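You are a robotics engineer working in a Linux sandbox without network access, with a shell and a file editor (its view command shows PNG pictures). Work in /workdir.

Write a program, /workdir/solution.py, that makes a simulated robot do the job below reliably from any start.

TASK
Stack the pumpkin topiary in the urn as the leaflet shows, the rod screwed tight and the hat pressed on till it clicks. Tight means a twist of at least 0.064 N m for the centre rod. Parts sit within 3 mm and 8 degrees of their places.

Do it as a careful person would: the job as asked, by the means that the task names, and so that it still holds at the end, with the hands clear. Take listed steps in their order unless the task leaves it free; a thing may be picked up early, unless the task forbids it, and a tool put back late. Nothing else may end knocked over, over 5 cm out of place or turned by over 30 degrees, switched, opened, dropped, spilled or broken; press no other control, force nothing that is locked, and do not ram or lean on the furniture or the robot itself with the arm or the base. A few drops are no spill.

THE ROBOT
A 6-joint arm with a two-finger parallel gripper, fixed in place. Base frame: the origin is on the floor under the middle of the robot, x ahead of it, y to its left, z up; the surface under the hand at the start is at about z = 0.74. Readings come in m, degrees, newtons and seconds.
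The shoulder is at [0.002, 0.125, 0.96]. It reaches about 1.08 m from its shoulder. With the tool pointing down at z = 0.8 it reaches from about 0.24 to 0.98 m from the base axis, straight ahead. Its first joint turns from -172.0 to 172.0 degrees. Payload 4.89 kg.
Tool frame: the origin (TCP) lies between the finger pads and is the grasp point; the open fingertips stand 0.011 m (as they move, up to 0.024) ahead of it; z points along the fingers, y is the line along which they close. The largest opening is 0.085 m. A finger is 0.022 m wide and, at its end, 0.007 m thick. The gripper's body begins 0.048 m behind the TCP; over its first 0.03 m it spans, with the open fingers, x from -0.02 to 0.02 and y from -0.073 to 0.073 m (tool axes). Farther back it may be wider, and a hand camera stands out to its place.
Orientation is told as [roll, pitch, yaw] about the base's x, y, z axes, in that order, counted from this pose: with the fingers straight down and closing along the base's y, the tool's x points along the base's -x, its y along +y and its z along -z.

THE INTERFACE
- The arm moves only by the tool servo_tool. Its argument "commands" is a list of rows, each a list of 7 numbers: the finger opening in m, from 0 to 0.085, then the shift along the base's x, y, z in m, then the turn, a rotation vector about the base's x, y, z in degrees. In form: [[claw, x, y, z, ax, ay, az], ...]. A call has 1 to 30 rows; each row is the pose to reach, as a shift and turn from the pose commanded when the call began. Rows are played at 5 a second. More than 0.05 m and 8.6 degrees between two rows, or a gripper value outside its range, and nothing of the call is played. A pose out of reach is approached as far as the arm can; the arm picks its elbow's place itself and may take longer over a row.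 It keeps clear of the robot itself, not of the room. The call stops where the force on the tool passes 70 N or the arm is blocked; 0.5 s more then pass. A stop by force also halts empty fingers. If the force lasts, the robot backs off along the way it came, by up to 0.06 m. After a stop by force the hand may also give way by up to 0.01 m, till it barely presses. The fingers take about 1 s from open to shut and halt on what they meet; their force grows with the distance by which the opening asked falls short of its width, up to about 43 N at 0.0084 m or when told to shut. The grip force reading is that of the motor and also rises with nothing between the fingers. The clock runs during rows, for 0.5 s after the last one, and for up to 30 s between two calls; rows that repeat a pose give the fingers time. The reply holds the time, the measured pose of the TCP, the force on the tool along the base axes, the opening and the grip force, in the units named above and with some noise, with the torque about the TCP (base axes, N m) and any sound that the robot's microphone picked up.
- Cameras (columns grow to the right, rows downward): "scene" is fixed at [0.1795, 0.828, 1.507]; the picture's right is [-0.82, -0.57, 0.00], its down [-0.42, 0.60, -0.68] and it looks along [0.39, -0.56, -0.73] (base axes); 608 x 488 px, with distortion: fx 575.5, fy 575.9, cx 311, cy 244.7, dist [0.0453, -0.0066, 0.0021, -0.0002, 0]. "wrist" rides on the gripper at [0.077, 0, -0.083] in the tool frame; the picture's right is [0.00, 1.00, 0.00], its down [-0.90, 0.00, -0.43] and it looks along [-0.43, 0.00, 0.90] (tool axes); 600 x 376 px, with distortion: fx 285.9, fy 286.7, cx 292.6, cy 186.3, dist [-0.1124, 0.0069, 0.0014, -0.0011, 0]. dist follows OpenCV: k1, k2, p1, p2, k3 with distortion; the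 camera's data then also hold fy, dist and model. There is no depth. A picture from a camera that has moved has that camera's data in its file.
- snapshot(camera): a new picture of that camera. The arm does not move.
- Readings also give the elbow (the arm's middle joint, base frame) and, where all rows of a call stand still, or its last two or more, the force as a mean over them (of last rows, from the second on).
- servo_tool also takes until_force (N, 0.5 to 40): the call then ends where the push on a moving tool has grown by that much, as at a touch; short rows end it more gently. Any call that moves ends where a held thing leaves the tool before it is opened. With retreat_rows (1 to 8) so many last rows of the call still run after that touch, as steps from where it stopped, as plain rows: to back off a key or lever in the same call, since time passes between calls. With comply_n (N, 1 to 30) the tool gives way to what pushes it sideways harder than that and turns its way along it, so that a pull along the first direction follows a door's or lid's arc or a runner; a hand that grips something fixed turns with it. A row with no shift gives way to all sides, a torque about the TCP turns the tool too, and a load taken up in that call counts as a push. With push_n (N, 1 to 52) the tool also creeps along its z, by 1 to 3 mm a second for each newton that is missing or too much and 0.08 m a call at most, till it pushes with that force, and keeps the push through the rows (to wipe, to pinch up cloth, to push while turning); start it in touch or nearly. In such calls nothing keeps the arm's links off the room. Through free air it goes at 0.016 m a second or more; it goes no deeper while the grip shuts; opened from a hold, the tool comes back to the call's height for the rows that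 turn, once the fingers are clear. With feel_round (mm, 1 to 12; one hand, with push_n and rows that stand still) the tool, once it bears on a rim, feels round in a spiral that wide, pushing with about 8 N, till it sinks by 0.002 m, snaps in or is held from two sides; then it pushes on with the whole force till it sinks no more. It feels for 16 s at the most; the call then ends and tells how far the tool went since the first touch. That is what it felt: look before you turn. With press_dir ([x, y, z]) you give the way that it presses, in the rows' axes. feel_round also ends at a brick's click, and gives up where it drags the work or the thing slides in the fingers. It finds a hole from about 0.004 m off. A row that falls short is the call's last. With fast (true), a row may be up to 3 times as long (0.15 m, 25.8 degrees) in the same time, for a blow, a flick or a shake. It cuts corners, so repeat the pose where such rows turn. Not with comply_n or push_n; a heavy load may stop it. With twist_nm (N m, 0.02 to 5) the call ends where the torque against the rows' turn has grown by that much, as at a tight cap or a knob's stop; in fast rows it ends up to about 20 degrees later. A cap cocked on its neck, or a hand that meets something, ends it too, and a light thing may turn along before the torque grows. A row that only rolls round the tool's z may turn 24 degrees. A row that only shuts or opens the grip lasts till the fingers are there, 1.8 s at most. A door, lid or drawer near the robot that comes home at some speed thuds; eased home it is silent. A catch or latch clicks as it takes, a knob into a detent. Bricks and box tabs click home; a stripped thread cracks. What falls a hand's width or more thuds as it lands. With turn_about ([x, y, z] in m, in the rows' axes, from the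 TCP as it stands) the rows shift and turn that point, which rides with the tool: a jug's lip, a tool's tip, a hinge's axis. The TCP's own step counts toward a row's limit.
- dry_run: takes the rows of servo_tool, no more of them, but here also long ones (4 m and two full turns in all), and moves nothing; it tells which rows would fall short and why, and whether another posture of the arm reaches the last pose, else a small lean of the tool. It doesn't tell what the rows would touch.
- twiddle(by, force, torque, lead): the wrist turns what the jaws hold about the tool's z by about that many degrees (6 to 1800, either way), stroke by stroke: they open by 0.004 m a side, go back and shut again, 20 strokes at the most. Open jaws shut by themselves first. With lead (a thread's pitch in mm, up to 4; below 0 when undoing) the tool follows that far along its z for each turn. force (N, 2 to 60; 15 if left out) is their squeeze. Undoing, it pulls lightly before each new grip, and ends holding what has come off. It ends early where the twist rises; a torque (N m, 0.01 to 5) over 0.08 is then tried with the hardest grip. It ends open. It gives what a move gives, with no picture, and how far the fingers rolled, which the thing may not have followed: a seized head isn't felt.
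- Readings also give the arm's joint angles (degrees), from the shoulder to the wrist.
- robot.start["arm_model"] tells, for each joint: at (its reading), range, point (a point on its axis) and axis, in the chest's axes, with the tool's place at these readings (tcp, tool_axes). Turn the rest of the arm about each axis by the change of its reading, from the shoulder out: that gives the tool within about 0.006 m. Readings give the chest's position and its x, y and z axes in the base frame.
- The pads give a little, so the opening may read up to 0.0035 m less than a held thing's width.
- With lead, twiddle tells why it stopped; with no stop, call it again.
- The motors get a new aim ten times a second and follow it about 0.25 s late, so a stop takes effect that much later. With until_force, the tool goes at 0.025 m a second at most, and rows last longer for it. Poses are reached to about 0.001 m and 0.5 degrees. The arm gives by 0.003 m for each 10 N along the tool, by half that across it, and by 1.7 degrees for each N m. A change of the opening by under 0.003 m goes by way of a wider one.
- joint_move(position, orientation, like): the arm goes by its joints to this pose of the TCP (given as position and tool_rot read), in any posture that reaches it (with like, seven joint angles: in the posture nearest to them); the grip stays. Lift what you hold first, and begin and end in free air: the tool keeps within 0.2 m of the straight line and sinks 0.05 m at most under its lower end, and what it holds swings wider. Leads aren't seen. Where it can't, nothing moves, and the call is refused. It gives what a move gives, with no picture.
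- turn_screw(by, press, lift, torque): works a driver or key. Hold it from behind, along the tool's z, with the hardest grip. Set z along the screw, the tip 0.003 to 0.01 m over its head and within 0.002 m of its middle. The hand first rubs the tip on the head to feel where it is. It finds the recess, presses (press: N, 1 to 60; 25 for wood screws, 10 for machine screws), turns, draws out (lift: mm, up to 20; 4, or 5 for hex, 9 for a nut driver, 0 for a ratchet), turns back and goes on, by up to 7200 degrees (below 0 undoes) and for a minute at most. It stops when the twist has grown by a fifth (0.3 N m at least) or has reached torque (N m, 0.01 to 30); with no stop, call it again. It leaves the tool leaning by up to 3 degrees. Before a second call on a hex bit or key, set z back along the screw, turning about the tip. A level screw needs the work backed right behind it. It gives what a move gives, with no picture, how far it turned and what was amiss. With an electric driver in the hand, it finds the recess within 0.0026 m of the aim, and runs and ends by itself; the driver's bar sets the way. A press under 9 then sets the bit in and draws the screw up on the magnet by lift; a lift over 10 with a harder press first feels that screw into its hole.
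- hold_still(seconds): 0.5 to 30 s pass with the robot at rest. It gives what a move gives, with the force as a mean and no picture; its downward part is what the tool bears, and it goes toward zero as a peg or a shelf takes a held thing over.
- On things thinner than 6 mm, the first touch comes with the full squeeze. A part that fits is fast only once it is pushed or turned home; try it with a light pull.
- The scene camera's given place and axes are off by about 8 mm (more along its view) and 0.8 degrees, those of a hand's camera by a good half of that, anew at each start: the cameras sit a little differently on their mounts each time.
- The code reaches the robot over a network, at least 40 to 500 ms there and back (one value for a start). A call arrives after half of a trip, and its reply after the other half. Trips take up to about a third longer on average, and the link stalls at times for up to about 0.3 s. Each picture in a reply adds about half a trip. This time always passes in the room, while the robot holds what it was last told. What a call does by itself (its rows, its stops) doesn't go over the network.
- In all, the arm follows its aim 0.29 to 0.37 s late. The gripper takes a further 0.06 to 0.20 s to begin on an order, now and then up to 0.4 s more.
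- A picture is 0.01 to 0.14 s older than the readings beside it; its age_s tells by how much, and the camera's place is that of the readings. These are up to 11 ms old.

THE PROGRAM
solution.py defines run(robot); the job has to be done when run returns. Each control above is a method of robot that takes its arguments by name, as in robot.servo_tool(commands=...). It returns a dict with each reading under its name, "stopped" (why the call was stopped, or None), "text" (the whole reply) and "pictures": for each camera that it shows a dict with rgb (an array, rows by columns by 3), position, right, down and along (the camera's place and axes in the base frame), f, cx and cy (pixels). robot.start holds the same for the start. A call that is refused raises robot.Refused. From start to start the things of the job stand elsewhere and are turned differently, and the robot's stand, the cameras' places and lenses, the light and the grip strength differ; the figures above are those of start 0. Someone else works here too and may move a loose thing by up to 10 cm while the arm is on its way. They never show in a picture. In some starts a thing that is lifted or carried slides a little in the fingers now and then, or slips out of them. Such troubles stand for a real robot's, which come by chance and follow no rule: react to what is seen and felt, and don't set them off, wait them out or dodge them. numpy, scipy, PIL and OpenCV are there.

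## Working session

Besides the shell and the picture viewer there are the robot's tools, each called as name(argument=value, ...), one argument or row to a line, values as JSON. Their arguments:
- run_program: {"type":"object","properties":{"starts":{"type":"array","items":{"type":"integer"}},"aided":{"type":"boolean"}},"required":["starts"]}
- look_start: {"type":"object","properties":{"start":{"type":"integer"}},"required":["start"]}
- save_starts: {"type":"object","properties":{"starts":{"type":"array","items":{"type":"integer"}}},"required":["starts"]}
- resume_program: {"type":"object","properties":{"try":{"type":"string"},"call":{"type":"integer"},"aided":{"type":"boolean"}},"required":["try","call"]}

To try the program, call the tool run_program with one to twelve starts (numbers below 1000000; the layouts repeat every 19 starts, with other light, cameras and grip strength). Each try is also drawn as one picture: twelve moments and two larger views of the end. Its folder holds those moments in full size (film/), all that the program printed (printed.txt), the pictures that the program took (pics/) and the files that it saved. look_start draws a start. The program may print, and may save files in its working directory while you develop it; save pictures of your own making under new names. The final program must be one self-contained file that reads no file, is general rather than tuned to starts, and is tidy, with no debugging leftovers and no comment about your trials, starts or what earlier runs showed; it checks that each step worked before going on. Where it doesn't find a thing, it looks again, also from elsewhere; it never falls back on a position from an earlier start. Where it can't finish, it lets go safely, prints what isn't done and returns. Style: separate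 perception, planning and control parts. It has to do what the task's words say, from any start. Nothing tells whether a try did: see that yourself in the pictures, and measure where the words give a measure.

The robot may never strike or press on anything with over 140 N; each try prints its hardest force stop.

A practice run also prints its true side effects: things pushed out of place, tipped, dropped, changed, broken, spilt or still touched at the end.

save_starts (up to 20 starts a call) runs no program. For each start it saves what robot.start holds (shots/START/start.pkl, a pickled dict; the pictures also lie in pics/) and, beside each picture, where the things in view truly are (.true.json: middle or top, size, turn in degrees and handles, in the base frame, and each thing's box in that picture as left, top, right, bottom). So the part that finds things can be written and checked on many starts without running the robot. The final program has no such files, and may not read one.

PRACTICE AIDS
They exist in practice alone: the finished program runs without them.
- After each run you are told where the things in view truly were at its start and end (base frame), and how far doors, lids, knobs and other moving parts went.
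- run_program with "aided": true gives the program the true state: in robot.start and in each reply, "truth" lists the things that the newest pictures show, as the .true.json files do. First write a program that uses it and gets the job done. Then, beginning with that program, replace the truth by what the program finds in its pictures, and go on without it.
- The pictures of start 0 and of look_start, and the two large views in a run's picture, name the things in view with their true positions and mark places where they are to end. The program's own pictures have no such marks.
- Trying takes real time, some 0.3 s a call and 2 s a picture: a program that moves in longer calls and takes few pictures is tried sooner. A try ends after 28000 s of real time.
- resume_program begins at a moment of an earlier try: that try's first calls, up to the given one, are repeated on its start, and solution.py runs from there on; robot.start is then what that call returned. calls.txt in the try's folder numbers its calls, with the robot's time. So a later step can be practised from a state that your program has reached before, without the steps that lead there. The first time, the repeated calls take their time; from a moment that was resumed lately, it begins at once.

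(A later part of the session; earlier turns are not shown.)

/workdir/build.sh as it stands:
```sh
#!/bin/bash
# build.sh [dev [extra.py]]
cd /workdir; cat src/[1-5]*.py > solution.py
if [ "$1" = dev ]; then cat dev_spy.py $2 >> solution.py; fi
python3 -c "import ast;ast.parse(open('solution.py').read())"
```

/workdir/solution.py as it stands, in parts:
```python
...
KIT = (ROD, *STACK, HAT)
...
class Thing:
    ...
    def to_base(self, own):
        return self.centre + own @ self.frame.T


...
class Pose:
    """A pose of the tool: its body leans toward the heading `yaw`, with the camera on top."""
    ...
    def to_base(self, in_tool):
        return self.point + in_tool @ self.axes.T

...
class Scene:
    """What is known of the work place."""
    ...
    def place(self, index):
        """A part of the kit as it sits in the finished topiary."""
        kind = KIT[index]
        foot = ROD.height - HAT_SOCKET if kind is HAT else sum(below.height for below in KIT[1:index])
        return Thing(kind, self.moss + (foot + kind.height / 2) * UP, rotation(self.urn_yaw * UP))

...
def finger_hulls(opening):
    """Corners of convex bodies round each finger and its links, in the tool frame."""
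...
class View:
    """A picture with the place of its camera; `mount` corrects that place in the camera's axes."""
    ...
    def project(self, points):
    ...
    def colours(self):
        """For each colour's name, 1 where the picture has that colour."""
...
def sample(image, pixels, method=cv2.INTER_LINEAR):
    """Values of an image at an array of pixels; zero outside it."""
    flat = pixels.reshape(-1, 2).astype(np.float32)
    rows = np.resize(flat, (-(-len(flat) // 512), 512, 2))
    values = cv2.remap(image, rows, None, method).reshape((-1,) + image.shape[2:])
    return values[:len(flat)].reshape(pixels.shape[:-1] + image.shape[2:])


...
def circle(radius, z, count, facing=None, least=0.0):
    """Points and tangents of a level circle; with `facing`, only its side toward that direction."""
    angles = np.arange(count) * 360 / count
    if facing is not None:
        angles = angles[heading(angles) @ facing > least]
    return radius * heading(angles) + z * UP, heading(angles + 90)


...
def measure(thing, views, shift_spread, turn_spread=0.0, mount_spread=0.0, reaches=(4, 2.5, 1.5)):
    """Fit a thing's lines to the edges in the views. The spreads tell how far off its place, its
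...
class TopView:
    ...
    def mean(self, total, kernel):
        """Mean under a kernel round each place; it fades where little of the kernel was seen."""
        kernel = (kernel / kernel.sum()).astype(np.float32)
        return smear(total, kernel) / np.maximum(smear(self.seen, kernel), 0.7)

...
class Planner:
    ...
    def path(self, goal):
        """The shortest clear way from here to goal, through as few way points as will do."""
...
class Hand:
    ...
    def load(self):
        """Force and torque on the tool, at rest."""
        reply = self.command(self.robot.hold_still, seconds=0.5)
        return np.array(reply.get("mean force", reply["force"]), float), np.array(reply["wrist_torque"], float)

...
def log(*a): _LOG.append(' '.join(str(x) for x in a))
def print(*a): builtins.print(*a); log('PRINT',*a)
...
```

```bash
cd /workdir && cat src/10_common.py src/20_perception.py
```

```text
"""Build the pumpkin topiary: rod, pumpkins and leaf collars in turn, then the hat.

Parts of this file:
  1. the kit, the hand and some geometry
  2. perception: what the pictures show
  3. planning: reach, clearance, grasps and paths
  4. control: moving and feeling
  5. the job, step by step
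"""
import re
from collections.abc import Callable
from dataclasses import dataclass, field, replace
from functools import cached_property, lru_cache

import cv2
import numpy as np
from scipy import ndimage, optimize
from scipy.sparse import csgraph
from scipy.spatial.transform import Rotation

# =============================================================================
# 1. The kit, the hand and some geometry (m, degrees, N)
# =============================================================================


@dataclass(frozen=True)
class Kind:
    """A kind of thing on the table."""
    name: str
    colour: str
    radius: float
    height: float
    grip: float = 0.0    # width between the pads when it is held


ROD = Kind("centre rod", "wood", 0.006, 0.136, 0.012)
LARGE = Kind("orange pumpkin", "orange", 0.0290, 0.040, 0.056)
MEDIUM = Kind("white pumpkin", "grey", 0.0253, 0.035, 0.0486)
SMALL = Kind("purple pumpkin", "purple", 0.0211, 0.030, 0.0407)
COLLAR = Kind("leaf collar", "leaf", 0.0239, 0.009, 0.0435)
HAT = Kind("witch hat", "black", 0.028, 0.056, 0.032)
MOSS = Kind("moss in the urn", "moss", 0.0474, 0.0)
PLINTH = Kind("plinth of the urn", "grey", 0.053, 0.0)
TRAY = Kind("tray", "grey", 0.135, 0.0)
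LEAFLET = Kind("leaflet", "grey", 0.21, 0.0)

PUMPKINS = (LARGE, MEDIUM, SMALL)
STACK = (LARGE, COLLAR, MEDIUM, COLLAR, SMALL)      # from the moss upward, as on the leaflet
KIT = (ROD, *STACK, HAT)
LOBE = 45.0                                         # pumpkins and collars have eight lobes
BORE_RADIUS, HAT_SOCKET = 0.0069, 0.012

NOMINAL_TABLE = 0.74
URN_RADIUS, MOSS_HEIGHT = 0.055, 0.070
STUD_HEIGHT, THREAD_LENGTH = 0.012, 0.006
PLINTH_HEIGHT = 0.018
TRAY_SIZE, TRAY_CORNER, TRAY_FLOOR, TRAY_RIM = (0.17, 0.21), 0.014, 0.004, 0.012
PEG_RADIUS, PEG_FOOT, PEG_TOP = 0.012, 0.006, 0.024  # the rod waits on a peg on one of the trays
LEAFLET_LEAN, LEAFLET_HEIGHT = 30.0, 0.265
CLOTH_TIERS = ((0.01, 0.03), (0.025, 0.07), (0.04, 0.115))   # a heap's height, so far in from its edge
THREAD_PITCH_MM = 1.0

FULL_OPEN, PAD_WIDTH = 0.085, 0.022
CAMERA_IN_TOOL = np.array([0.077, 0.0, -0.083])
CAMERA_PITCH = 25.5      # with this lean of the tool the hand camera looks straight down
THREADING_LEAN = 27.0    # with this lean the rod passes between the palm and the camera
HOVER = 0.05             # the last look at a part is taken this high over the grasp
UP = np.array([0.0, 0.0, 1.0])
TOOL_DOWN = np.diag([-1.0, 1.0, -1.0])


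class Trouble(Exception):
    """A step did not work; the message says what was seen or felt."""


def rotation(vector_deg):
    return Rotation.from_rotvec(vector_deg, degrees=True).as_matrix()


def rotation_vector(matrix):
    return Rotation.from_matrix(matrix).as_rotvec(degrees=True)


def turn_between(a, b):
    """The least turn that takes the unit vector a to b."""
    cross = np.cross(a, b)
    return rotation(unit(cross) * np.degrees(np.arctan2(np.linalg.norm(cross), a @ b)))


def angle_between(a, b):
    return float(np.degrees(np.arccos(np.clip(a @ b, -1, 1))))


def square_grid(steps):
    """Level shifts, rows along y and columns along x."""
    return np.stack([*np.meshgrid(steps, steps), np.zeros((len(steps),) * 2)], -1)


def heading(angle):
    angle = np.radians(angle)
    return np.stack([np.cos(angle), np.sin(angle), np.zeros_like(angle)], -1)


def azimuth(vector):
    return float(np.degrees(np.arctan2(vector[1], vector[0])))


def wrap(angle, period=360.0):
    return (angle + period / 2) % period - period / 2


def unit(vector):
    return vector / np.maximum(np.linalg.norm(vector, axis=-1, keepdims=True), 1e-12)


def apart(a, b):
    """Distance between two places seen from above."""
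    return float(np.hypot(a[0] - b[0], a[1] - b[1]))


def at_height(point, z):
    return np.array([point[0], point[1], z])


@dataclass(frozen=True, eq=False)
class Thing:
    """A thing and its place; its own z is its axis, its own x points between two lobes."""
    kind: Kind
    centre: np.ndarray
    frame: np.ndarray = field(default_factory=lambda: np.eye(3))

    @property
    def axis(self):
        return self.frame[:, 2]

    @property
    def yaw(self):
        return azimuth(self.frame[:, 0])

    @property
    def tilt(self):
        return angle_between(self.axis, UP)

    @property
    def foot(self):
        return self.centre - self.axis * self.kind.height / 2

    @property
    def top(self):
        return self.centre + self.axis * self.kind.height / 2

    def moved(self, shift, turn=np.zeros(3)):
        return Thing(self.kind, self.centre + shift, rotation(turn) @ self.frame)

    def to_own(self, place):
        return (place - self.centre) @ self.frame

    def to_base(self, own):
        return self.centre + own @ self.frame.T


@dataclass(frozen=True, eq=False)
class Pose:
    """A pose of the tool: its body leans toward the heading `yaw`, with the camera on top."""
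    point: np.ndarray
    yaw: float
    lean: float = 0.0
    roll: float = 0.0

    @cached_property
    def axes(self):
        angles = [self.roll, self.lean, self.yaw]
        return Rotation.from_euler("xyz", angles, degrees=True).as_matrix() @ TOOL_DOWN

    def shifted(self, shift):
        return replace(self, point=self.point + shift)

    def raised(self, rise):
        return self.shifted(rise * UP)

    def turned(self, turn, pivot):
        """The pose after a turn, given as a matrix, about a place."""
        roll, lean, yaw = Rotation.from_matrix(turn @ self.axes @ TOOL_DOWN).as_euler("xyz", degrees=True)
        return Pose(pivot + turn @ (self.point - pivot), self.yaw + wrap(yaw - self.yaw), lean, roll)

    def toward(self, other, share):
        def mix(a, b):
            return a + share * (b - a)
        return Pose(mix(self.point, other.point), mix(self.yaw, other.yaw),
                    mix(self.lean, other.lean), mix(self.roll, other.roll))

    def steps_to(self, other, shift, turn):
        """Poses along the straight way to `other`, no farther apart than shift and turn."""
        angle = np.hypot(other.yaw - self.yaw, np.hypot(other.lean - self.lean, other.roll - self.roll))
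        count = int(np.ceil(max(np.linalg.norm(other.point - self.point) / shift, angle / turn, 1.0)))
        return [self.toward(other, (k + 1) / count) for k in range(count)]

    def with_tool_point_at(self, in_tool, place):
        """The same attitude, moved so that a point that rides with the tool is at `place`."""
        return replace(self, point=place - self.axes @ in_tool)

    def to_tool(self, place):
        return (place - self.point) @ self.axes

    def to_base(self, in_tool):
        return self.point + in_tool @ self.axes.T

    def holding(self, thing):
        """The thing in the tool's frame."""
        return Thing(thing.kind, self.to_tool(thing.centre), self.axes.T @ thing.frame)

    def carrying(self, held):
        """A held thing in the base frame."""
        return Thing(held.kind, self.to_base(held.centre), self.axes @ held.frame)

    def placed(self, spheres):
        return np.c_[self.to_base(spheres[:, :3]), spheres[:, 3]]


@dataclass
class Scene:
    """What is known of the work place."""
    table: float = NOMINAL_TABLE
    moss: np.ndarray = None                      # middle of the moss in the urn
    urn_yaw: float = 0.0
    leaflet: Thing = None                        # middle of its lower edge; its x points into it
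    trays: list = field(default_factory=list)
    cloth_distance: Callable = None              # how far places are from the heaps of cloth
    peg: np.ndarray = None
    loose: list = field(default_factory=list)
    mounted: int = 0                             # how many parts of the kit are in their places

    @property
    def wanted(self):
        return KIT[self.mounted:]

    def place(self, index):
        """A part of the kit as it sits in the finished topiary."""
        kind = KIT[index]
        foot = ROD.height - HAT_SOCKET if kind is HAT else sum(below.height for below in KIT[1:index])
        return Thing(kind, self.moss + (foot + kind.height / 2) * UP, rotation(self.urn_yaw * UP))

    def others(self, part):
        return [other for other in self.loose if apart(other.centre, part.centre) > 0.02]

    def lies_flat(self, part):
        return part.tilt < 4.0 and part.foot[2] < self.support(part.centre) + 0.0025

    def support(self, place):
        """Height of the surface that a part at this place stands on."""
        return self.table + TRAY_FLOOR * any(tray_distance(tray, place) < 0 for tray in self.trays)


def box_distance(own, half_size, corner):
    """Signed distance from the edge of a rectangle with round corners, seen from above; below zero inside."""
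    over = np.abs(own[..., :2]) - half_size + corner
    return np.linalg.norm(np.maximum(over, 0), axis=-1) + np.minimum(over.max(-1), 0) - corner


def tray_distance(tray, places):
    return box_distance(tray.to_own(places), np.array(TRAY_SIZE) / 2, TRAY_CORNER)


def fingertip_reach(opening):
    """How far the fingertips stand ahead of the TCP; they swing on links as they close."""
    link = 0.0571
    return 0.011 + link * (np.sqrt(1 - ((opening / 2 - 0.005) / link) ** 2) - 0.754)


def finger_spheres(opening):
    """Small spheres (x, y, z, radius) over the two fingers, in the tool frame."""
    half, tip = opening / 2, fingertip_reach(opening)
    outline = [(0.001, 0.001), (0.006, 0.001), (0.012, 0.007), (0.012, 0.016), (0.012, 0.026)]
    return np.array([(x, side * (half + out), tip - back, 0.001) for side in (-1, 1)
                     for x in (-0.010, -0.005, 0.0, 0.005, 0.010) for out, back in outline])


def hand_spheres(opening):
    """Spheres over the linkage, the body and the camera, in the tool frame."""
    half, tip = opening / 2, fingertip_reach(opening)
    spheres = [(0, 0, z, 0.044) for z in (-0.125, -0.15, -0.18)]
    spheres += [(0.082, 0, -0.101, 0.023), (0.05, 0, -0.115, 0.010)]
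    for side in (-1, 1):
        links = np.linspace((0, side * (half + 0.021), tip - 0.046), (0, side * 0.060, -0.076), 4)
        spheres += [(*place, 0.015) for place in links]
        spheres += [(0, side * (half + 0.006), tip - 0.040, 0.015), (0, side * 0.010, -0.066, 0.019),
                    (0, side * 0.030, -0.085, 0.020)]
        spheres += [(-0.044, side * 0.012, z, 0.017) for z in (-0.092, -0.110)]
    return np.array(spheres)


def finger_hulls(opening):
    """Corners of convex bodies round each finger and its links, in the tool frame."""
    half, tip = opening / 2, fingertip_reach(opening)
    finger = [(half + out, tip - back) for out, back in ((0, 0), (0.008, 0), (0.013, 0.006), (0.013, 0.04), (0, 0.04))]
    links = [(half + 0.001, tip - 0.036), (half + 0.022, tip - 0.036), (0.072, -0.066), (0.3 * half + 0.002, -0.07)]
    return [np.array([(x, side * y, z) for y, z in outline for x in (-depth, depth)])
            for side in (-1, 1) for outline, depth in ((finger, 0.0115), (links, 0.016))]


# =============================================================================
# 2. Perception
# =============================================================================

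# Colours as log(red / green) and log(blue / green), once the table's wood has set the white balance.
WOOD_TINT = (0.22, -0.33)
TINTS = {"wood": [WOOD_TINT, (0.27, -0.45), (0.16, -0.2)], "grey": [(0.01, -0.02)], "moss": [(-0.16, -0.41)],
         "leaf": [(-0.31, -0.85)], "orange": [(0.70, -1.2), (0.6, -0.65)], "purple": [(0.6, 1.0), (0.3, 0.55)]}
TONE_AXES = np.array([[1 / 3, 1 / 3, 1 / 3], [1, -1, 0], [0, -1, 1]], np.float32)
DARK_LEVEL = 8.0
HAT_PROFILE = [(0.0277, 0.0), (0.0277, 0.0036), (0.016, 0.005), (0.0135, 0.017), (0.0005, 0.056)]
ROD_PROFILE = [(0.0055, 0.0), (0.0059, 0.004), (0.0059, 0.133), (0.004, 0.136)]


class View:
    """A picture with the place of its camera; `mount` corrects that place in the camera's axes."""

    def __init__(self, picture, mount=np.zeros(6), hulls=()):
        self.rgb = cv2.GaussianBlur(np.asarray(picture["rgb"], np.float32), (0, 0), 0.6)
        self.focal = np.array([picture["f"], picture.get("fy", picture["f"])], float)
        self.middle = np.array([picture["cx"], picture["cy"]], float)
        self.lens = np.array(picture.get("dist", np.zeros(5)), float)
        self.given_position = np.array(picture["position"], float)
        self.given_axes = Rotation.from_matrix([picture["right"], picture["down"], picture["along"]]).as_matrix()
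        self.hulls = hulls
        self.correct(mount)

    def correct(self, mount):
        self.mount = mount
        self.position = self.given_position + mount[:3] @ self.given_axes
        self.axes = rotation(mount[3:]) @ self.given_axes
        vars(self).pop("clear", None)

    def project(self, points):
        local = (points - self.position) @ self.axes.T
        depth = np.maximum(local[..., 2], 1e-3)
        x, y = np.clip(local[..., 0] / depth, -1.8, 1.8), np.clip(local[..., 1] / depth, -1.8, 1.8)
        k1, k2, p1, p2, k3 = self.lens
        r2 = x * x + y * y
        radial = 1 + r2 * (k1 + r2 * (k2 + r2 * k3))
        bent = [x * radial + 2 * p1 * x * y + p2 * (r2 + 2 * x * x),
                y * radial + 2 * p2 * x * y + p1 * (r2 + 2 * y * y)]
        return np.stack(bent, -1) * self.focal + self.middle

    def line_pixels(self, points, tangents):
        """Where points on lines are in the picture, and the lines' normals there."""
        pixels = self.project(points)
        along = unit(self.project(points + 1e-4 * tangents) - pixels)
        return pixels, np.stack([along[..., 1], -along[..., 0]], -1)

    def aim(self, z):
        """The place at height z in the middle of the picture."""
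        return self.position + self.axes[2] * (z - self.position[2]) / min(self.axes[2][2], -0.1)

    @cached_property
    def clear(self):
        """1 where the picture is not covered by the robot's own fingers."""
        mask = np.pad(np.ones(np.subtract(self.rgb.shape[:2], 4), np.uint8), 2)
        for corners in self.hulls:
            cv2.fillConvexPoly(mask, cv2.convexHull(self.project(corners).round().astype(np.int32)), 0)
        return mask.astype(np.float32)

    @cached_property
    def tone(self):
        """Brightness and two tints on a log scale, with the wood at its usual values."""
        tone = np.log(self.rgb + DARK_LEVEL) @ TONE_AXES.T
        some = tone[::3, ::3].reshape(-1, 3)
        wood = some[(some[:, 0] > 4.2) & (np.abs(some[:, 1:] - WOOD_TINT) < (0.19, 0.2)).all(1)]
        usual = np.median(wood, 0) if len(wood) > 200 else np.array([5.0, *WOOD_TINT])
        return (tone - usual + (0.0, *WOOD_TINT)).astype(np.float32)

    @cached_property
    def colours(self):
        """For each colour's name, 1 where the picture has that colour."""
        tint = self.tone[..., 1:]
        miss = np.array([np.min([np.linalg.norm(tint - np.float32(each), axis=-1) for each in tints], 0)
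                         for tints in TINTS.values()])
        masks = {name: miss.argmin(0) == k for k, name in enumerate(TINTS)}
        masks["black"] = self.tone[..., 0] < -0.7 - 1.5 * np.linalg.norm(tint - (0.08, -0.05), axis=-1)
        return {name: mask.astype(np.float32) for name, mask in masks.items()}

    @cached_property
    def slopes(self):
        """How the tone changes along the columns and along the rows."""
        tone = cv2.GaussianBlur(self.tone * np.float32([1.0, 2.0, 2.0]), (0, 0), 0.8)
        return [cv2.Sobel(tone, cv2.CV_32F, dx, 1 - dx, scale=1 / 4) for dx in (1, 0)]


def sample(image, pixels, method=cv2.INTER_LINEAR):
    """Values of an image at an array of pixels; zero outside it."""
    flat = pixels.reshape(-1, 2).astype(np.float32)
    rows = np.resize(flat, (-(-len(flat) // 512), 512, 2))
    values = cv2.remap(image, rows, None, method).reshape((-1,) + image.shape[2:])
    return values[:len(flat)].reshape(pixels.shape[:-1] + image.shape[2:])


# ---- What the things look like ----------------------------------------------


@lru_cache(maxsize=None)
def surface(kind):
    """Points on a part's surface, in its own frame."""
    angles = np.arange(0, 360, LOBE / 16 if kind in PUMPKINS else 1.25)[:, None]
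    if kind in PUMPKINS:
        latitude = np.radians(np.linspace(-88, 88, 37))
        girth = np.cos(latitude) ** 0.75
        groove = 0.17 * (1 - np.abs(np.sin(np.radians(4 * angles))) ** 0.37)
        radii = kind.radius * (0.3 + 0.7 * girth) * (1 - groove * girth ** 0.67)
        heights = kind.height / 2 * np.sin(latitude)
    elif kind is COLLAR:
        radii = np.interp(np.abs(wrap(angles, LOBE)), [0, 7.5, 15, 22.5], [0.0176, 0.0211, 0.0232, kind.radius])
        heights = np.array([-0.003, kind.height / 2])
    else:
        profile = np.array(HAT_PROFILE if kind is HAT else ROD_PROFILE)
        if kind is HAT:
            profile = np.vstack([profile[:-2], np.linspace(profile[-2], profile[-1], 24)])
        radii, heights = profile[:, 0], profile[:, 1] - kind.height / 2
    return (heading(angles) * radii[..., None] + heights[:, None] * UP).reshape(-1, 3)


def outline(kind, eye, count=96):
    """Evenly spaced points and tangents on a part's outline as an eye sees it, in its own frame."""
    points = surface(kind)
    middle = -0.016 * UP if kind is HAT else np.zeros(3)
    along = unit(middle - eye)
    plane = turn_between(UP, -along)[:, :2]
    flat = (points - eye) @ plane / ((points - eye) @ along)[:, None]
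    if kind is ROD:
        order = cv2.convexHull(flat.astype(np.float32), returnPoints=False)[:, 0]
    else:
        sector = (np.arctan2(flat[:, 1], flat[:, 0]) / (2 * np.pi) % 1 * count).astype(int)
        order = np.lexsort((np.hypot(*flat.T), sector))
        order = order[np.append(np.diff(sector[order]) != 0, True)]
    order = np.append(order, order[0])
    length = np.append(0, np.cumsum(np.linalg.norm(np.diff(flat[order], axis=0), axis=1)))
    even = np.linspace(0, length[-1], count, endpoint=False)
    chosen = np.stack([np.interp(even, length, column) for column in points[order].T], -1)
    flat = (chosen - eye) @ plane / ((chosen - eye) @ along)[:, None]
    return chosen, unit(np.roll(flat, -1, 0) - np.roll(flat, 1, 0)) @ plane.T


def circle(radius, z, count, facing=None, least=0.0):
    """Points and tangents of a level circle; with `facing`, only its side toward that direction."""
    angles = np.arange(count) * 360 / count
    if facing is not None:
        angles = angles[heading(angles) @ facing > least]
    return radius * heading(angles) + z * UP, heading(angles + 90)


def segment(a, b, count):
    return np.linspace(a, b, count), np.tile(unit(np.subtract(b, a)), (count, 1))


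def bore_rims(kind, eye):
    """The near rim of a part's bore, and as much of the far rim as shows through it."""
    near, far = np.sign(eye[2]) * (kind.height / 2 - 0.001 * (kind is not COLLAR)) * np.array([1, -1])
    points, tangents = circle(BORE_RADIUS, far, 28)
    crossing = points + (eye - points) * (near - far) / (eye[2] - far)
    shown = np.hypot(crossing[:, 0], crossing[:, 1]) < BORE_RADIUS - 0.0008
    return [circle(BORE_RADIUS, near, 28), (points[shown], tangents[shown])]


def lines_of(thing, view):
    """Points and tangents, in the thing's own frame, of the lines that it shows in a view."""
    kind, eye = thing.kind, thing.to_own(view.position)
    if kind is MOSS:
        lines = [circle(kind.radius, 0.0, 180)]
    elif kind in (TRAY, PLINTH):
        x, y = np.array(TRAY_SIZE) / 2 if kind is TRAY else (kind.radius, kind.radius)
        corner = TRAY_CORNER if kind is TRAY else 0.002
        lines = [segment((side * x, corner - y, 0), (side * x, y - corner, 0), 30) for side in (-1, 1)]
        lines += [segment((corner - x, side * y, 0), (x - corner, side * y, 0), 30) for side in (-1, 1)]
    elif kind is LEAFLET:
        slope = 0.08 * np.array([np.tan(np.radians(LEAFLET_LEAN)), 0, 1])
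        left, right = np.array([0, kind.radius, 0]), np.array([0, -kind.radius, 0])
        lines = [segment(left, right, 60), segment(left, left + slope, 10), segment(right, right + slope, 10)]
    else:
        lines = [outline(kind, eye)]
        if kind is HAT:
            lines += [circle(radius, z - kind.height / 2, 40, unit(eye), least)
                      for (radius, z), least in zip(HAT_PROFILE[2:4], (-0.1, -0.25))]
        elif kind in STACK and abs(unit(eye)[2]) > 0.5:
            lines += bore_rims(kind, eye)
    return np.vstack([points for points, _ in lines]), np.vstack([tangents for _, tangents in lines])


# ---- Measuring a thing by its edges -----------------------------------------


def nearest_edges(view, pixels, normals, reach, brightness_counts):
    """Along each normal, how far off the clearest edge is (in pixels) and how far it can be trusted."""
    offsets = np.arange(-reach - 1, reach + 1.01, 0.25)
    colours = sample(view.rgb, pixels[:, None] + normals[:, None] * offsets[:, None], cv2.INTER_CUBIC)
    tone = colours / (colours.mean(1, keepdims=True) + DARK_LEVEL) @ TONE_AXES.T * (brightness_counts, 2.0, 2.0)
    step = np.linalg.norm(tone[:, 8:] - tone[:, :-8], axis=-1)
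    offsets = offsets[4:-4]
    peaks = (step >= np.roll(step, 1, 1)) & (step > np.roll(step, -1, 1))
    peaks[:, [0, -1]] = False
    best = np.argmax(peaks * step * np.exp(-0.7 * (offsets / reach) ** 2), 1)
    strength = (peaks * step)[np.arange(len(best)), best]
    return offsets[best], np.clip((strength - 0.03) / 0.12, 0, 1)


@dataclass
class Measurement:
    thing: Thing
    support: float       # share of the visible lines that the pictures confirm
    visible: float       # share of the lines that are in the pictures


def measure(thing, views, shift_spread, turn_spread=0.0, mount_spread=0.0, reaches=(4, 2.5, 1.5)):
    """Fit a thing's lines to the edges in the views. The spreads tell how far off its place, its
    attitude and the camera's mount may be; a corrected mount is left in the views."""
    spread = np.concatenate([np.broadcast_to(shift_spread, 3), np.broadcast_to(turn_spread, 3),
                             np.broadcast_to(mount_spread, 6)])
    free, mount = np.flatnonzero(spread), views[0].mount
    brightness_counts = 1.0 if thing.kind in KIT else 0.0

    def posed(values):
        change = np.zeros(12)
        change[free] = values * spread[free]
        if spread[6:].any():
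            for view in views:
                view.correct(mount + change[6:])
        return thing.moved(change[:3], change[3:6])

    def misses(values):
        now = posed(values)
        return np.concatenate([np.sum((view.project(now.to_base(own)) - found) * normals, 1)
                               for view, own, found, normals, _ in pairs])

    def residuals(values):
        miss = misses(values)
        softened = np.sign(miss) * np.sqrt(np.log1p((3 * miss / reach) ** 2))
        return np.append(0.7 * softened * np.sqrt(trust), values)

    values = np.zeros(len(free))
    for reach in reaches:
        now, pairs, total = posed(values), [], 0
        for view in views:
            own, tangents = lines_of(now, view)
            pixels, normals = view.line_pixels(now.to_base(own), tangents @ now.frame.T)
            shown = sample(view.clear, pixels) > 0.99
            total += len(own)
            if shown.sum() > 4:
                offsets, trust = nearest_edges(view, pixels[shown], normals[shown], reach, brightness_counts)
                found = pixels[shown] + normals[shown] * offsets[:, None]
                pairs.append((view, own[shown], found, normals[shown], trust))
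        if not pairs:
            return Measurement(thing, 0.0, 0.0)
        trust = np.concatenate([pair[-1] for pair in pairs])
        values = optimize.least_squares(residuals, values, max_nfev=10, ftol=1e-4).x
    pixel = min(np.linalg.norm(view.position - thing.centre) / view.focal[0] for view in views)
    support = np.mean((np.abs(misses(values)) < np.clip(0.00075 / pixel, 0.8, 1.4)) * np.minimum(1, 2 * trust))
    return Measurement(posed(values), float(support), len(trust) / total)


def edge_agreement(view, pixels, normals):
    """From 0 to 1: how clearly an edge runs through each pixel, square to its normal."""
    dx, dy = (sample(slope, pixels) for slope in view.slopes)
    x, y = normals[..., :1], normals[..., 1:]
    across, along = np.linalg.norm(dx * x + dy * y, axis=-1), np.linalg.norm(dx * y - dy * x, axis=-1)
    excess = np.maximum(across - along, 0)
    return excess / (excess + 0.06 + 0.5 * along) * sample(view.clear, pixels)


def best_match(thing, views, reach, turns=(0.0,)):
    """The thing, shifted on its level by up to `reach` and turned about its axis, to suit the views best."""
    scales = [(view.project(thing.centre + 1e-3 * np.eye(3)[:2]) - view.project(thing.centre)) / 1e-3 for view in views]
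    shifts = square_grid(np.arange(-reach, reach + 1e-6, 1.2 / np.abs(scales).max())).reshape(-1, 3)
    rated = []
    for turn in turns:
        turned, score = thing.moved(0.0, turn * thing.axis), 0.0
        for view in views:
            own, tangents = (array[::2] for array in lines_of(turned, view))
            normals = view.line_pixels(turned.to_base(own), tangents @ turned.frame.T)[1]
            score += edge_agreement(view, view.project(turned.to_base(own) + shifts[:, None]), normals).mean(1)
        rated.append((score.max(), turned.moved(shifts[score.argmax()])))
    return max(rated, key=lambda pair: pair[0])[1]
```

```bash
cd /workdir && cat src/21_finding.py
```

```text
# ---- Finding things on the table --------------------------------------------

FINGER_MARGIN_PX = 15
LOBE_TURNS = np.arange(-LOBE / 2, LOBE / 2, LOBE / 6)
MOUNT_SPREAD = (0.004, 0.004, 0.008, 0.5, 0.5, 0.5)     # how far off the hand camera may sit


class TopView:
    """Pictures laid out as a map of a square piece of one level."""

    def __init__(self, views, middle, reach, cell):
        self.views, self.cell = views, cell
        self.places = middle + square_grid(np.arange(-reach, reach, cell))
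        self.pixels = [view.project(self.places) for view in views]
        self.clear = [sample(cv2.erode(view.clear, np.ones((FINGER_MARGIN_PX,) * 2)), pixels)
                      for view, pixels in zip(views, self.pixels)]

    def kernel_places(self, reach):
        return square_grid(self.cell * np.arange(-int(reach / self.cell), int(reach / self.cell) + 1))

    @cached_property
    def seen(self):
        return np.sum(self.clear, 0)

    def total(self, colour):
        """In how many of the views each place has this colour."""
        return np.sum([sample(view.colours[colour], pixels) * clear
                       for view, pixels, clear in zip(self.views, self.pixels, self.clear)], 0)

    def mean(self, total, kernel):
        """Mean under a kernel round each place; it fades where little of the kernel was seen."""
        kernel = (kernel / kernel.sum()).astype(np.float32)
        return smear(total, kernel) / np.maximum(smear(self.seen, kernel), 0.7)

    def colour_between(self, colour, inner, outer):
        radii = np.linalg.norm(self.kernel_places(outer), axis=-1)
        return self.mean(self.total(colour), (radii >= inner) & (radii <= outer))

    def roundness(self, radius):
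        """How well a circle of this radius round each place follows edges."""
        around = self.kernel_places(radius + 0.006)
        ring = np.exp(-0.5 * ((np.linalg.norm(around, axis=-1) - radius) / 0.0015) ** 2)
        twice = 2 * np.arctan2(around[..., 1], around[..., 0])
        ring /= ring.sum()
        total = 0.0
        for view, pixels, clear in zip(self.views, self.pixels, self.clear):
            tone = sample(view.tone, pixels) * np.float32([1.0, 2.0, 2.0])
            dx, dy = (cv2.Sobel(tone, cv2.CV_32F, k, 1 - k, scale=1 / 4) for k in (1, 0))
            weight = cv2.erode(clear, np.ones((3, 3))) / ((dx * dx + dy * dy).sum(-1) + 0.1 ** 2)
            total += smear((dx * dx - dy * dy).sum(-1) * weight, ring * np.cos(twice))
            total += smear((2 * dx * dy).sum(-1) * weight, ring * np.sin(twice))
        return total / np.maximum(smear(self.seen, ring), 0.8)

    @cached_property
    def greying(self):
        """The x and y of vectors that point from wood to grey; nearly 1 long where all views show such an edge."""
        total = 0.0
        for view, pixels, clear in zip(self.views, self.pixels, self.clear):
            blueness = cv2.GaussianBlur(sample(view.tone, pixels) @ np.float32([0, -1, 1]), (0, 0), 1.0)
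            slope = np.array(np.gradient(blueness)[::-1])
            total += slope * cv2.erode(clear, np.ones((5, 5))) / np.hypot(np.hypot(*slope), 0.04)
        return total / np.maximum(self.seen, 1)

    def peaks(self, score, spacing, least):
        """(score, place) of the local maxima, the best first."""
        size = 2 * int(spacing / self.cell) + 1
        found = np.argwhere((score == ndimage.maximum_filter(score, size)) & (score > least))
        return sorted(((float(score[r, c]), self.places[r, c]) for r, c in found), key=lambda peak: -peak[0])


def smear(image, kernel):
    return cv2.filter2D(image.astype(np.float32), -1, kernel.astype(np.float32), borderType=cv2.BORDER_CONSTANT)


def find_moss(views, near, reach=0.6):
    """The green disc in the urn, on the level of `near`, or None. A stack may hide its middle."""
    top = TopView(views, near, reach, 0.003)
    score = top.colour_between("moss", 0.031, 0.043) - top.colour_between("moss", 0.054, 0.066)
    peaks = top.peaks(cv2.GaussianBlur(score, (0, 0), 1.0), 0.05, 0.55)
    return Thing(MOSS, peaks[0][1]) if peaks else None


def best_border(top, greying, kind, yaws, allowed):
    """The tray or leaflet whose border follows edges between wood and grey best, or None."""
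    around, rated = top.kernel_places(kind.radius + 0.01), []
    for yaw in yaws:
        own = around @ rotation(yaw * UP)
        outside = box_distance(own, np.array(TRAY_SIZE) / 2, TRAY_CORNER) if kind is TRAY else -own[..., 0]
        border = np.exp(-0.5 * (outside / 0.003) ** 2) * (np.abs(own[..., 1]) < kind.radius)
        inward = np.array(np.gradient(-outside / top.cell)[::-1]) * border / border.sum()
        score = sum(map(smear, greying, inward)) * allowed(top.places, yaw)
        place = np.unravel_index(score.argmax(), score.shape)
        rated.append((score[place], Thing(kind, top.places[place], rotation(yaw * UP))))
    score, thing = max(rated, key=lambda pair: pair[0])
    return thing if score > 0.45 else None


def off_trays(trays, places, margin):
    return np.all([tray_distance(tray, places) > margin for tray in trays], 0)


def find_trays(views, scene):
    top, trays = TopView(views, at_height(scene.moss, scene.table + TRAY_RIM), 0.5, 0.004), []
    for _ in range(2):
        free = off_trays(trays, top.places, 0.07)
        tray = best_border(top, top.greying, TRAY, np.arange(0, 180, 3), lambda places, yaw: free)
        if tray is not None:
            trays.append(tray)
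    return trays


def find_leaflet(views, overviews, scene):
    """The lower edge of the leaflet, which stands behind the urn and faces it; or None."""
    def behind_urn(places, yaw):
        return (np.abs((places - scene.moss) @ heading(yaw) - 0.23) < 0.17) & \
               (np.abs((places - scene.moss) @ heading(yaw + 90)) < 0.2)

    top, wide = (TopView(some, at_height(scene.moss, scene.table), 0.62, 0.005) for some in (views, overviews))
    greying = np.where(ndimage.binary_erosion(top.seen > 0.5, iterations=2), top.greying, wide.greying)
    greying *= off_trays(scene.trays, top.places, 0.015)
    return best_border(top, greying, LEAFLET, azimuth(scene.moss) + np.arange(-90, 91, 3), behind_urn)


def behind_leaflet(scene, places):
    if scene.leaflet is None:
        return np.zeros(places.shape[:-1], bool)
    own = scene.leaflet.to_own(places)
    return (own[..., 0] > -0.005) & (np.abs(own[..., 1]) < LEAFLET.radius + 0.4 * own[..., 0])


def open_table(scene, places):
    """Whether places are where a loose part can be: not in the urn, and not behind the leaflet."""
    beside_urn = np.linalg.norm((places - scene.moss)[..., :2], axis=-1) > URN_RADIUS + 0.005
    return beside_urn & ~behind_leaflet(scene, places)


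def find_cloth(views, overviews, scene):
    """Heaps of cloth are patches of orange or purple that are much larger than any pumpkin. Returns
    a function that tells how far places are from them, seen from above and below zero inside; or None."""
    top, wide = (TopView(some, at_height(scene.moss, scene.table + 0.015), 0.7, 0.005) for some in (views, overviews))
    heaps, fringe = np.zeros(top.seen.shape, bool), 0.012
    for colour in ("orange", "purple"):
        votes = top.total(colour) + 0.9 * np.minimum(wide.total(colour), 1)
        cloth = (votes > 0.5 * (top.seen + 0.9 * np.minimum(wide.seen, 1))) & ~behind_leaflet(scene, top.places)
        cloth = ndimage.binary_fill_holes(ndimage.binary_closing(cloth, iterations=2))
        depth = ndimage.distance_transform_edt(cloth) * top.cell
        heaps |= ndimage.binary_propagation(depth > 0.04, mask=depth > fringe)
    if not heaps.any():
        return None
    distance = (ndimage.distance_transform_edt(~heaps) - ndimage.distance_transform_edt(heaps)) * top.cell - fringe
    nearness, corner, cell = np.float32(1 - distance), top.places[0, 0], top.cell
    return lambda places: 1 - sample(nearness, (places - corner)[..., :2] / cell)


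def part_candidates(kind, views, scene, near, reach):
    """(score, part) for each place round `near` that has the roundness and colour of a standing part."""
    level, radius = {ROD: (PEG_FOOT, PEG_RADIUS), HAT: (0.005, HAT.radius)}.get(
        kind, (kind.height / 2 + 0.003, kind.radius - 0.0013))
    top = TopView(views, at_height(near, scene.table + level), reach, 0.002)

    def inside(*colours):
        return sum(top.colour_between(colour, 0.0, 0.8 * radius) for colour in colours)

    colour = top.colour_between(kind.colour, 0.4 * radius, 0.8 * radius)
    if kind is HAT:                 # its brim may shine grey, but its band stays orange
        band = inside("orange")
        colour = (1.5 * colour + 4 * np.minimum(band, 0.1)) * (band < 0.6) * (inside("purple", "leaf") < 0.3)
    elif kind is MEDIUM:            # in shadow it takes on the colour of the table
        colour = (1 + colour) / 2 * (1 - 2 * inside("orange", "purple", "leaf", "moss", "black"))
    elif kind is ROD:               # what shows from above is the round foot of its peg, without a brim
        brimless = ndimage.maximum_filter(top.roundness(HAT.radius), 9) < 0.6
        colour *= 2 * top.colour_between("grey", 1.2 * radius, 2 * radius) * brimless
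    else:
        colour -= top.colour_between(kind.colour, 1.35 * radius, 1.7 * radius)
    score = top.roundness(radius) * np.clip(colour, 0, 1) * open_table(scene, top.places)
    return [(value, standing(kind, place, scene)) for value, place in top.peaks(score, 0.02, 0.25)]


def standing(kind, place, scene):
    foot = scene.table + PEG_FOOT if kind is ROD else scene.support(place)
    return Thing(kind, at_height(place, foot + kind.height / 2))


def in_sight(thing, view):
    """How much of the thing's lines is in the picture and not behind the fingers."""
    own = lines_of(thing, view)[0]
    return float(sample(view.clear, view.project(thing.to_base(own))).mean())


def confirm(part, views, reach):
    """Measure an upright part that is within `reach` of its place, in the two views that show it best."""
    def worth(view):
        return in_sight(part, view) ** 3 / np.linalg.norm(view.position - part.centre)

    shown = sorted((view for view in views if in_sight(part, view) > 0.55), key=worth)[-2:]
    if not shown:
        return Measurement(part, 0.0, 0.0)
    lobed = part.kind in STACK
    part = best_match(part, shown, reach, LOBE_TURNS if lobed else (0.0,))
    return measure(part, shown, (0.003, 0.003, 0.0), (0.0, 0.0, 6.0 * lobed))


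def find_parts(kind, views, scene, near, reach):
    """(sureness, part) for the parts of this kind that stand round `near`, the surest first."""
    rated = []
    for score, part in part_candidates(kind, views, scene, near, reach)[:6]:
        found = confirm(part, views, 0.005)
        if score * found.support > 0.23 and found.support > 0.45:
            rated.append((score * found.support, found.thing))
    return sorted(rated, key=lambda pair: -pair[0])


def update_parts(scene, views, near, reach):
    """Bring the list of loose parts up to date; returns those that the views show."""
    def is_new(part):
        return all(apart(part.centre, other.centre) > 0.02 for other in seen)

    def may_be_there(part):
        return max(in_sight(part, view) for view in views) < 0.8 or confirm(part, views, 0.003).support > 0.45

    rated = [pair for kind in dict.fromkeys(scene.wanted)
             for pair in find_parts(kind, views, scene, near, reach)[:scene.wanted.count(kind)]]
    seen = []
    for _, part in sorted(rated, key=lambda pair: -pair[0]):
        if is_new(part):
            seen.append(part)
    scene.loose = [part for part in scene.loose if is_new(part) and may_be_there(part)] + seen
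    return seen


def find_leaf_patches(views, scene):
    """Places on the table that have the colour of a collar, however it lies; the clearest first."""
    top = TopView(views, at_height(scene.moss, scene.table + TRAY_RIM), 0.7, 0.003)
    score = cv2.GaussianBlur(top.colour_between(COLLAR.colour, 0.0, COLLAR.radius), (0, 0), 2.0)
    return [place for _, place in top.peaks(score * open_table(scene, top.places), 0.03, 0.1)]


def patch_near(view, colour, place):
    """The pixels of the patch of this colour that is nearest to a place, or None."""
    labels = ndimage.label(ndimage.binary_opening(view.colours[colour], iterations=2))[0]
    rows, columns = np.nonzero(labels)
    if not len(rows):
        return None
    pixels, labels = np.c_[columns, rows], labels[rows, columns]
    return pixels[labels == labels[np.linalg.norm(pixels - view.project(place), axis=1).argmin()]]


def measure_fallen_collar(near, views):
    """A collar in any attitude, fitted first to the extent of its patch in each view, then to its edges."""
    directions = heading(np.arange(0, 360, 15.0))[:, :2].T
    corners = surface(COLLAR).reshape(-1, 2, 3)[::6].reshape(-1, 3)
    patches = [(view, patch_near(view, COLLAR.colour, near)) for view in views]
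    extents = [(view, (patch @ directions).max(0)) for view, patch in patches if patch is not None]
    if len(extents) < 2:
        return Measurement(Thing(COLLAR, near), 0.0, 0.0)

    def posed(values):
        return Thing(COLLAR, near + 0.02 * values[:3], rotation(45 * values[3:]))

    def misses(values):
        points = posed(values).to_base(corners)
        return np.concatenate([(view.project(points) @ directions).max(0) - extent for view, extent in extents])

    guesses = np.c_[np.zeros((8, 3)), heading(np.arange(0, 360, 45.0))]
    fits = [optimize.least_squares(misses, guess, loss="cauchy", f_scale=2.0, max_nfev=40) for guess in guesses]
    collar = best_match(posed(min(fits, key=lambda fit: fit.cost).x), views, 0.0, LOBE_TURNS)
    if collar.axis[2] < 0:
        collar = collar.moved(0.0, 180 * collar.frame[:, 0])
    return measure(collar, views, 0.002, 5.0)


def update_furnishings(scene, views, overviews):
    """Find the trays, the leaflet and the cloths in the hand camera's views and the scene camera's."""
    scene.trays = [measure(tray, views, (0.005, 0.005, 0.0), (0.0, 0.0, 2.0), reaches=(5, 2.5, 1.5)).thing
                   for tray in find_trays(views, scene)]
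    leaflet = find_leaflet(views, overviews, scene)
    if leaflet is not None:
        scene.leaflet = measure(leaflet, views, (0.006, 0.006, 0.0), (0.0, 0.0, 2.0), reaches=(6, 3, 1.5)).thing
    scene.cloth_distance = find_cloth(views, overviews, scene)


def calibrate(views, moss, height_spread):
    """Correct the hand camera's mount, so that all views agree on the disc of moss; measures that disc.
    A rough fit to the middles of the green patches comes before the fine one to their edges."""
    moss_spread = (0.01, 0.01, height_spread)
    discs = [(view, find_moss([view], moss, 0.1)) for view in views]
    middles = [(view, view.project(disc.centre)) for view, disc in discs if disc is not None]

    def posed(values):
        for view in views:
            view.correct(values[3:] * MOUNT_SPREAD)
        return moss + values[:3] * moss_spread

    def residuals(values):
        centre = posed(values)
        return np.append([(view.project(centre) - pixel) / 2 for view, pixel in middles], values)

    rough = Thing(MOSS, posed(optimize.least_squares(residuals, np.zeros(9), loss="soft_l1").x))
    return measure(rough, views, moss_spread, mount_spread=MOUNT_SPREAD, reaches=(8, 5, 3, 2, 1.5))


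def measure_urn_yaw(scene, views):
    plinth = Thing(PLINTH, at_height(scene.moss, scene.table + PLINTH_HEIGHT))
    plinth = best_match(plinth, views, 0.0, np.arange(0, 90, 2.0))
    return measure(plinth, views, 0.0, (0.0, 0.0, 3.0)).thing.yaw


def measure_moss(view, expected):
    """The middle of the moss, on the level where it is expected, or None."""
    for guess in (Thing(MOSS, expected), find_moss([view], expected, 0.2)):
        if guess is not None:
            found = measure(guess, [view], (0.004, 0.004, 0.0), reaches=(6, 3, 1.5))
            if found.support * found.visible > 0.42:
                return found.thing.centre
    return None


def measure_held(part, view):
    """A held part that may have slid or turned in the fingers."""
    if part.kind is ROD:
        return measure(part, [view], 0.003, (1.5, 1.5, 0.0), reaches=(8, 4, 2.5, 1.5))
    lobed = part.kind in STACK
    part = best_match(part, [view], 0.008, LOBE_TURNS if lobed else (0.0,))
    return measure(part, [view], 0.003, (4.0, 4.0, 6.0 * lobed), reaches=(5, 3, 2, 1.5))


def revised_hold(expected, seen):
    """A held part stays where the fingers took it, unless the picture clearly shows that it slid or tipped."""
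    shift, tipped = seen.foot - expected.foot, angle_between(seen.axis, expected.axis)
    if np.hypot(*shift[:2]) > 0.002 or abs(shift[2]) > 0.0035 or tipped > (5.0 if seen.kind is COLLAR else 2.5):
        return seen
    return replace(expected, frame=turn_between(seen.axis, expected.axis) @ seen.frame)


def rod_is_down(view, scene):
    """Whether the rod stands on the urn's axis with its foot on the moss."""
    rod = scene.place(0)
    seen = measure(rod, [view], (0.0003, 0.0003, 0.004), reaches=(6, 3, 1.5))
    return seen.support > 0.6 and seen.thing.centre[2] < rod.centre[2] + 0.0025


def shows_on_stack(view, scene):
    """Whether the next part of the kit is in its place, where its colour covers that of the part below."""
    part = scene.place(scene.mounted)
    below = KIT[scene.mounted - 1] if scene.mounted > 1 else MOSS
    ring = np.vstack([circle(radius, 0.0, 36)[0] for radius in (0.011, 0.013, 0.015)])
    pixels = view.project(ring + (part.foot + 0.008 * UP if part.kind is HAT else part.top))
    own, beneath = (sample(view.colours[kind.colour], pixels).mean() for kind in (part.kind, below))
    return own > beneath + 0.1


class Eyes:
    """Takes pictures, and keeps the correction for the hand camera's mount."""

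    def __init__(self, robot, hand):
        self.robot, self.hand = robot, hand
        self.mount = np.zeros(6)

    def hand_view(self):
        hulls = [self.hand.pose.to_base(corners) for corners in finger_hulls(self.hand.width)]
        return View(self.robot.snapshot(camera="wrist")["pictures"]["wrist"], self.mount, hulls)

    def overview(self):
        return View(self.robot.snapshot(camera="scene")["pictures"]["scene"])
```

```bash
cd /workdir && cat dev_spy.py | head -120; grep -h "rod_is_down" runs/04[4]_*/log.txt runs/038_*/log.txt | head -30
```

```text
import pickle,builtins,traceback,inspect,time as _time
_LOG=[]
def log(*a): _LOG.append(' '.join(str(x) for x in a))
def print(*a): builtins.print(*a); log('PRINT',*a)
KINDS={'large':LARGE,'medium':MEDIUM,'small':SMALL,'leaf ':COLLAR,'centre':ROD,'witch':HAT}
SKIP=('time_s','position','tool_rot','force','wrist_torque','grip_width','finger_force','joint angles','elbow','chest position','chest axes',"joints allow a turn about the tool's z of",'mean force','text','stopped','truth','pictures')
_SKIPF=('f','where','note','command','play','follow','go','view_from','views_from','<listcomp>','<genexpr>','hand_view','overview','persist','build','run','_run','wrapped','add_next_part','keep')
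def where():
    fr=inspect.currentframe(); out=[]
    while fr is not None and fr.f_code.co_name!='build':
        if fr.f_code.co_name not in _SKIPF: out.append(fr.f_code.co_name)
        fr=fr.f_back
    return '.'.join(out[::-1][-2:]) if fr is not None else 'end'
class Spy:
    def __init__(s,robot): s.r=robot; s.start=robot.start; s.Refused=robot.Refused; s.log=[]; s.last=robot.start; s.truth=robot.start.get('truth') or []; s.n=0; s.dry=0; s.job=None; s.keep(robot.start)
    def keep(s,r):
        for c,p in r.get('pictures',{}).items():
            p=dict(p); p['rgb']=cv2.imencode('.png',p['rgb'])[1]; j=s.job
            s.log.append(dict(tag=where(),cam=c,pic=p,truth=r.get('truth'),reading={k:v for k,v in s.last.items() if k not in('pictures','truth','text')},
              mount=None if j is None else j.eyes.mount.copy(),moss=None if j is None else j.scene.moss,mounted=0 if j is None else j.scene.mounted,
              held=None if j is None or j.hand.held is None else (j.hand.held.kind.name,j.hand.held.centre,j.hand.held.frame)))
    def __getattr__(s,n):
        def f(**kw):
            r=getattr(s.r,n)(**kw); s.n+=1
            if n=='snapshot': s.keep(r); s.truth=r.get('truth') or []; log('  #',s.n,'PIC',len(s.log)-1,kw['camera'],where())
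            elif n!='dry_run':
                s.last=r; h=s.job.hand.held
                foot='' if h is None else 'foot %.4f'%Pose(np.array(r['position']),*r['tool_rot'][::-1]).to_base(h.foot)[2]
                log('  .',s.n,where(),r['time_s'],r['position'],r['tool_rot'],'F',r.get('mean force',r['force']),'T',r['wrist_torque'],'g',r['grip_width'],r['finger_force'],foot,'dry%d'%s.dry if s.dry else '',(r['stopped'] or '').replace('the force on the tool changed by as much as was asked','TOUCH')[:90].split(';')[0],{k:v for k,v in r.items() if k not in SKIP and not k.startswith('stopped')} or ''); s.dry=0
            else: s.dry+=1
            return r
        return f
    def save(s): pickle.dump(s.log,open('log.pkl','wb')); open('log.txt','w').write('\n'.join(_LOG)+'\n')
def _err(thing):
    T=[t for t in SPY.truth if (thing.kind is MOSS and 'urn' in t['name']) or any(t['name'].startswith(k) and v is thing.kind for k,v in KINDS.items())]
    if not T: return ''
    t=min(T,key=lambda t:np.linalg.norm(t['centre']-thing.centre)); d=(thing.centre-t['centre'])*1e3
    return 'err %s truetilt %s yawerr %.1f'%(d.round(1),t['tilt'],wrap(thing.yaw-t['yaw'],45))
def _watch(name):
    fn=globals()[name]
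    def wrapped(*a,**k):
        r=fn(*a,**k)
        if name=='confirm' and inspect.currentframe().f_back.f_code.co_name!='pick': return r
        if isinstance(r,Measurement): log('M',name,r.thing.kind.name,r.thing.centre.round(4),'tilt %.1f sup %.2f vis %.2f'%(r.thing.tilt,r.support,r.visible),'moved',((r.thing.centre-getattr(a[0],'centre',r.thing.centre))*1e3).round(1),_err(r.thing))
        elif name=='update_parts': log('M',name,[(p.kind.name[:6],p.centre[:2].round(3).tolist()) for p in r],'known',len(a[0].loose))
        elif name=='measure_moss': log('M moss',r,'' if r is None else ((r-a[1])*1e3).round(1),'' if r is None else _err(Thing(MOSS,r)))
        elif name=='update_furnishings': s=a[0]; log('M furn',None if s.leaflet is None else (s.leaflet.centre.round(3),round(s.leaflet.yaw)),[(t.centre[:2].round(3),round(t.yaw)) for t in s.trays],s.cloth_distance is not None)
        else: log('M',name,r)
        return r
    globals()[name]=wrapped
for _n in ('confirm','measure_held','rod_is_down','measure_moss','update_parts','calibrate','update_furnishings','measure_urn_yaw','shows_on_stack'): _watch(_n)
_run=run; _init=Job.__init__
def _init2(self,robot): _init(self,robot); robot.job=self
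Job.__init__=_init2
def run(robot):
    global SPY
    SPY=Spy(robot); t0=_time.process_time()
    try: _run(SPY)
    except Exception: log(traceback.format_exc()); raise
    finally: log('CPU',_time.process_time()-t0); SPY.save()
M rod_is_down True
M rod_is_down True
M rod_is_down True
M rod_is_down True
M rod_is_down True
M rod_is_down True
M rod_is_down True
M rod_is_down True
M rod_is_down True
M rod_is_down True
M rod_is_down True
M rod_is_down True
M rod_is_down True
M rod_is_down True
M rod_is_down True
M rod_is_down True
M rod_is_down True
M rod_is_down True
M rod_is_down True
M rod_is_down True
M rod_is_down True
M rod_is_down True
M rod_is_down True
M rod_is_down True
```

```bash
cd /workdir && ./build.sh && cat > tmp/margins.py <<'E'
import sys,glob,pickle,numpy as np,cv2
sys.path.insert(0,'/workdir')
import solution as S
rod=[];st={}
for d in sorted(sum([glob.glob(f'/workdir/runs/{r}_start*') for r in ('019','025','031','038','044')],[])):
    try: L=pickle.load(open(d+'/log.pkl','rb'))
    except Exception: continue
    for e in L:
        if e['cam']!='wrist' or not('tighten_rod' in e['tag'] or e['tag'].startswith('set_on_place.is_on_stack')): continue
        p=dict(e['pic']); p['rgb']=cv2.imdecode(p['rgb'],1); r=e['reading']
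        pose=S.Pose(np.array(r['position']),*r['tool_rot'][::-1])
        v=S.View(p,e['mount'],[pose.to_base(c) for c in S.finger_hulls(r['grip_width'])])
        sc=S.Scene(moss=e['moss'],mounted=e['mounted'])
        if 'tighten' in e['tag']:
            R=sc.place(0); m=S.measure(R,[v],(0.0003,0.0003,0.004),reaches=(6,3,1.5))
            rod.append((m.support,(m.thing.centre[2]-R.centre[2])*1e3,d[-11:]))
        else:
            part=sc.place(sc.mounted); below=S.KIT[sc.mounted-1] if sc.mounted>1 else S.MOSS
            ring=np.vstack([S.circle(x,0.0,36)[0] for x in (0.011,0.013,0.015)])
            px=v.project(ring+(part.foot+0.008*S.UP if part.kind is S.HAT else part.top))
            own,ben=(S.sample(v.colours[k.colour],px).mean() for k in (part.kind,below))
            st.setdefault(sc.mounted,[]).append((round(float(own-ben),2),d[-11:]))
a=np.array([x[:2] for x in rod]); print(len(a),'rod support',np.percentile(a[:,0],[0,5,50,100]).round(2),'dz',np.percentile(a[:,1],[0,5,50,95,100]).round(2))
for k,v in sorted(st.items()): print(k,S.KIT[k].name,len(v),sorted(v)[:4],np.median([x[0] for x in v]))
E
timeout 500 python3 tmp/margins.py
```

```text
58 rod support [0.96 0.98 1.   1.  ] dz [-0.52 -0.25  0.14  0.49  0.67]
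1 orange pumpkin 24 [(0.41, '044_start62'), (0.42, '038_start54'), (0.47, '044_start67'), (0.48, '038_start53')] 0.555
2 leaf collar 23 [(0.56, '044_start66'), (0.57, '/038_start9'), (0.7, '044_start68'), (0.72, '044_start64')] 0.77
3 white pumpkin 24 [(0.2, '/038_start5'), (0.21, '044_start67'), (0.53, '038_start53'), (0.55, '044_start62')] 0.815
4 leaf collar 24 [(0.6, '044_start61'), (0.63, '/038_start9'), (0.79, '044_start66'), (0.79, '044_start68')] 0.9
5 purple pumpkin 24 [(0.99, '038_start53'), (0.99, '044_start65'), (0.99, '044_start67'), (1.0, '/038_start5')] 1.0
6 witch hat 24 [(0.55, '044_start70'), (0.57, '044_start67'), (0.58, '044_start64'), (0.6, '038_start54')] 0.65
```

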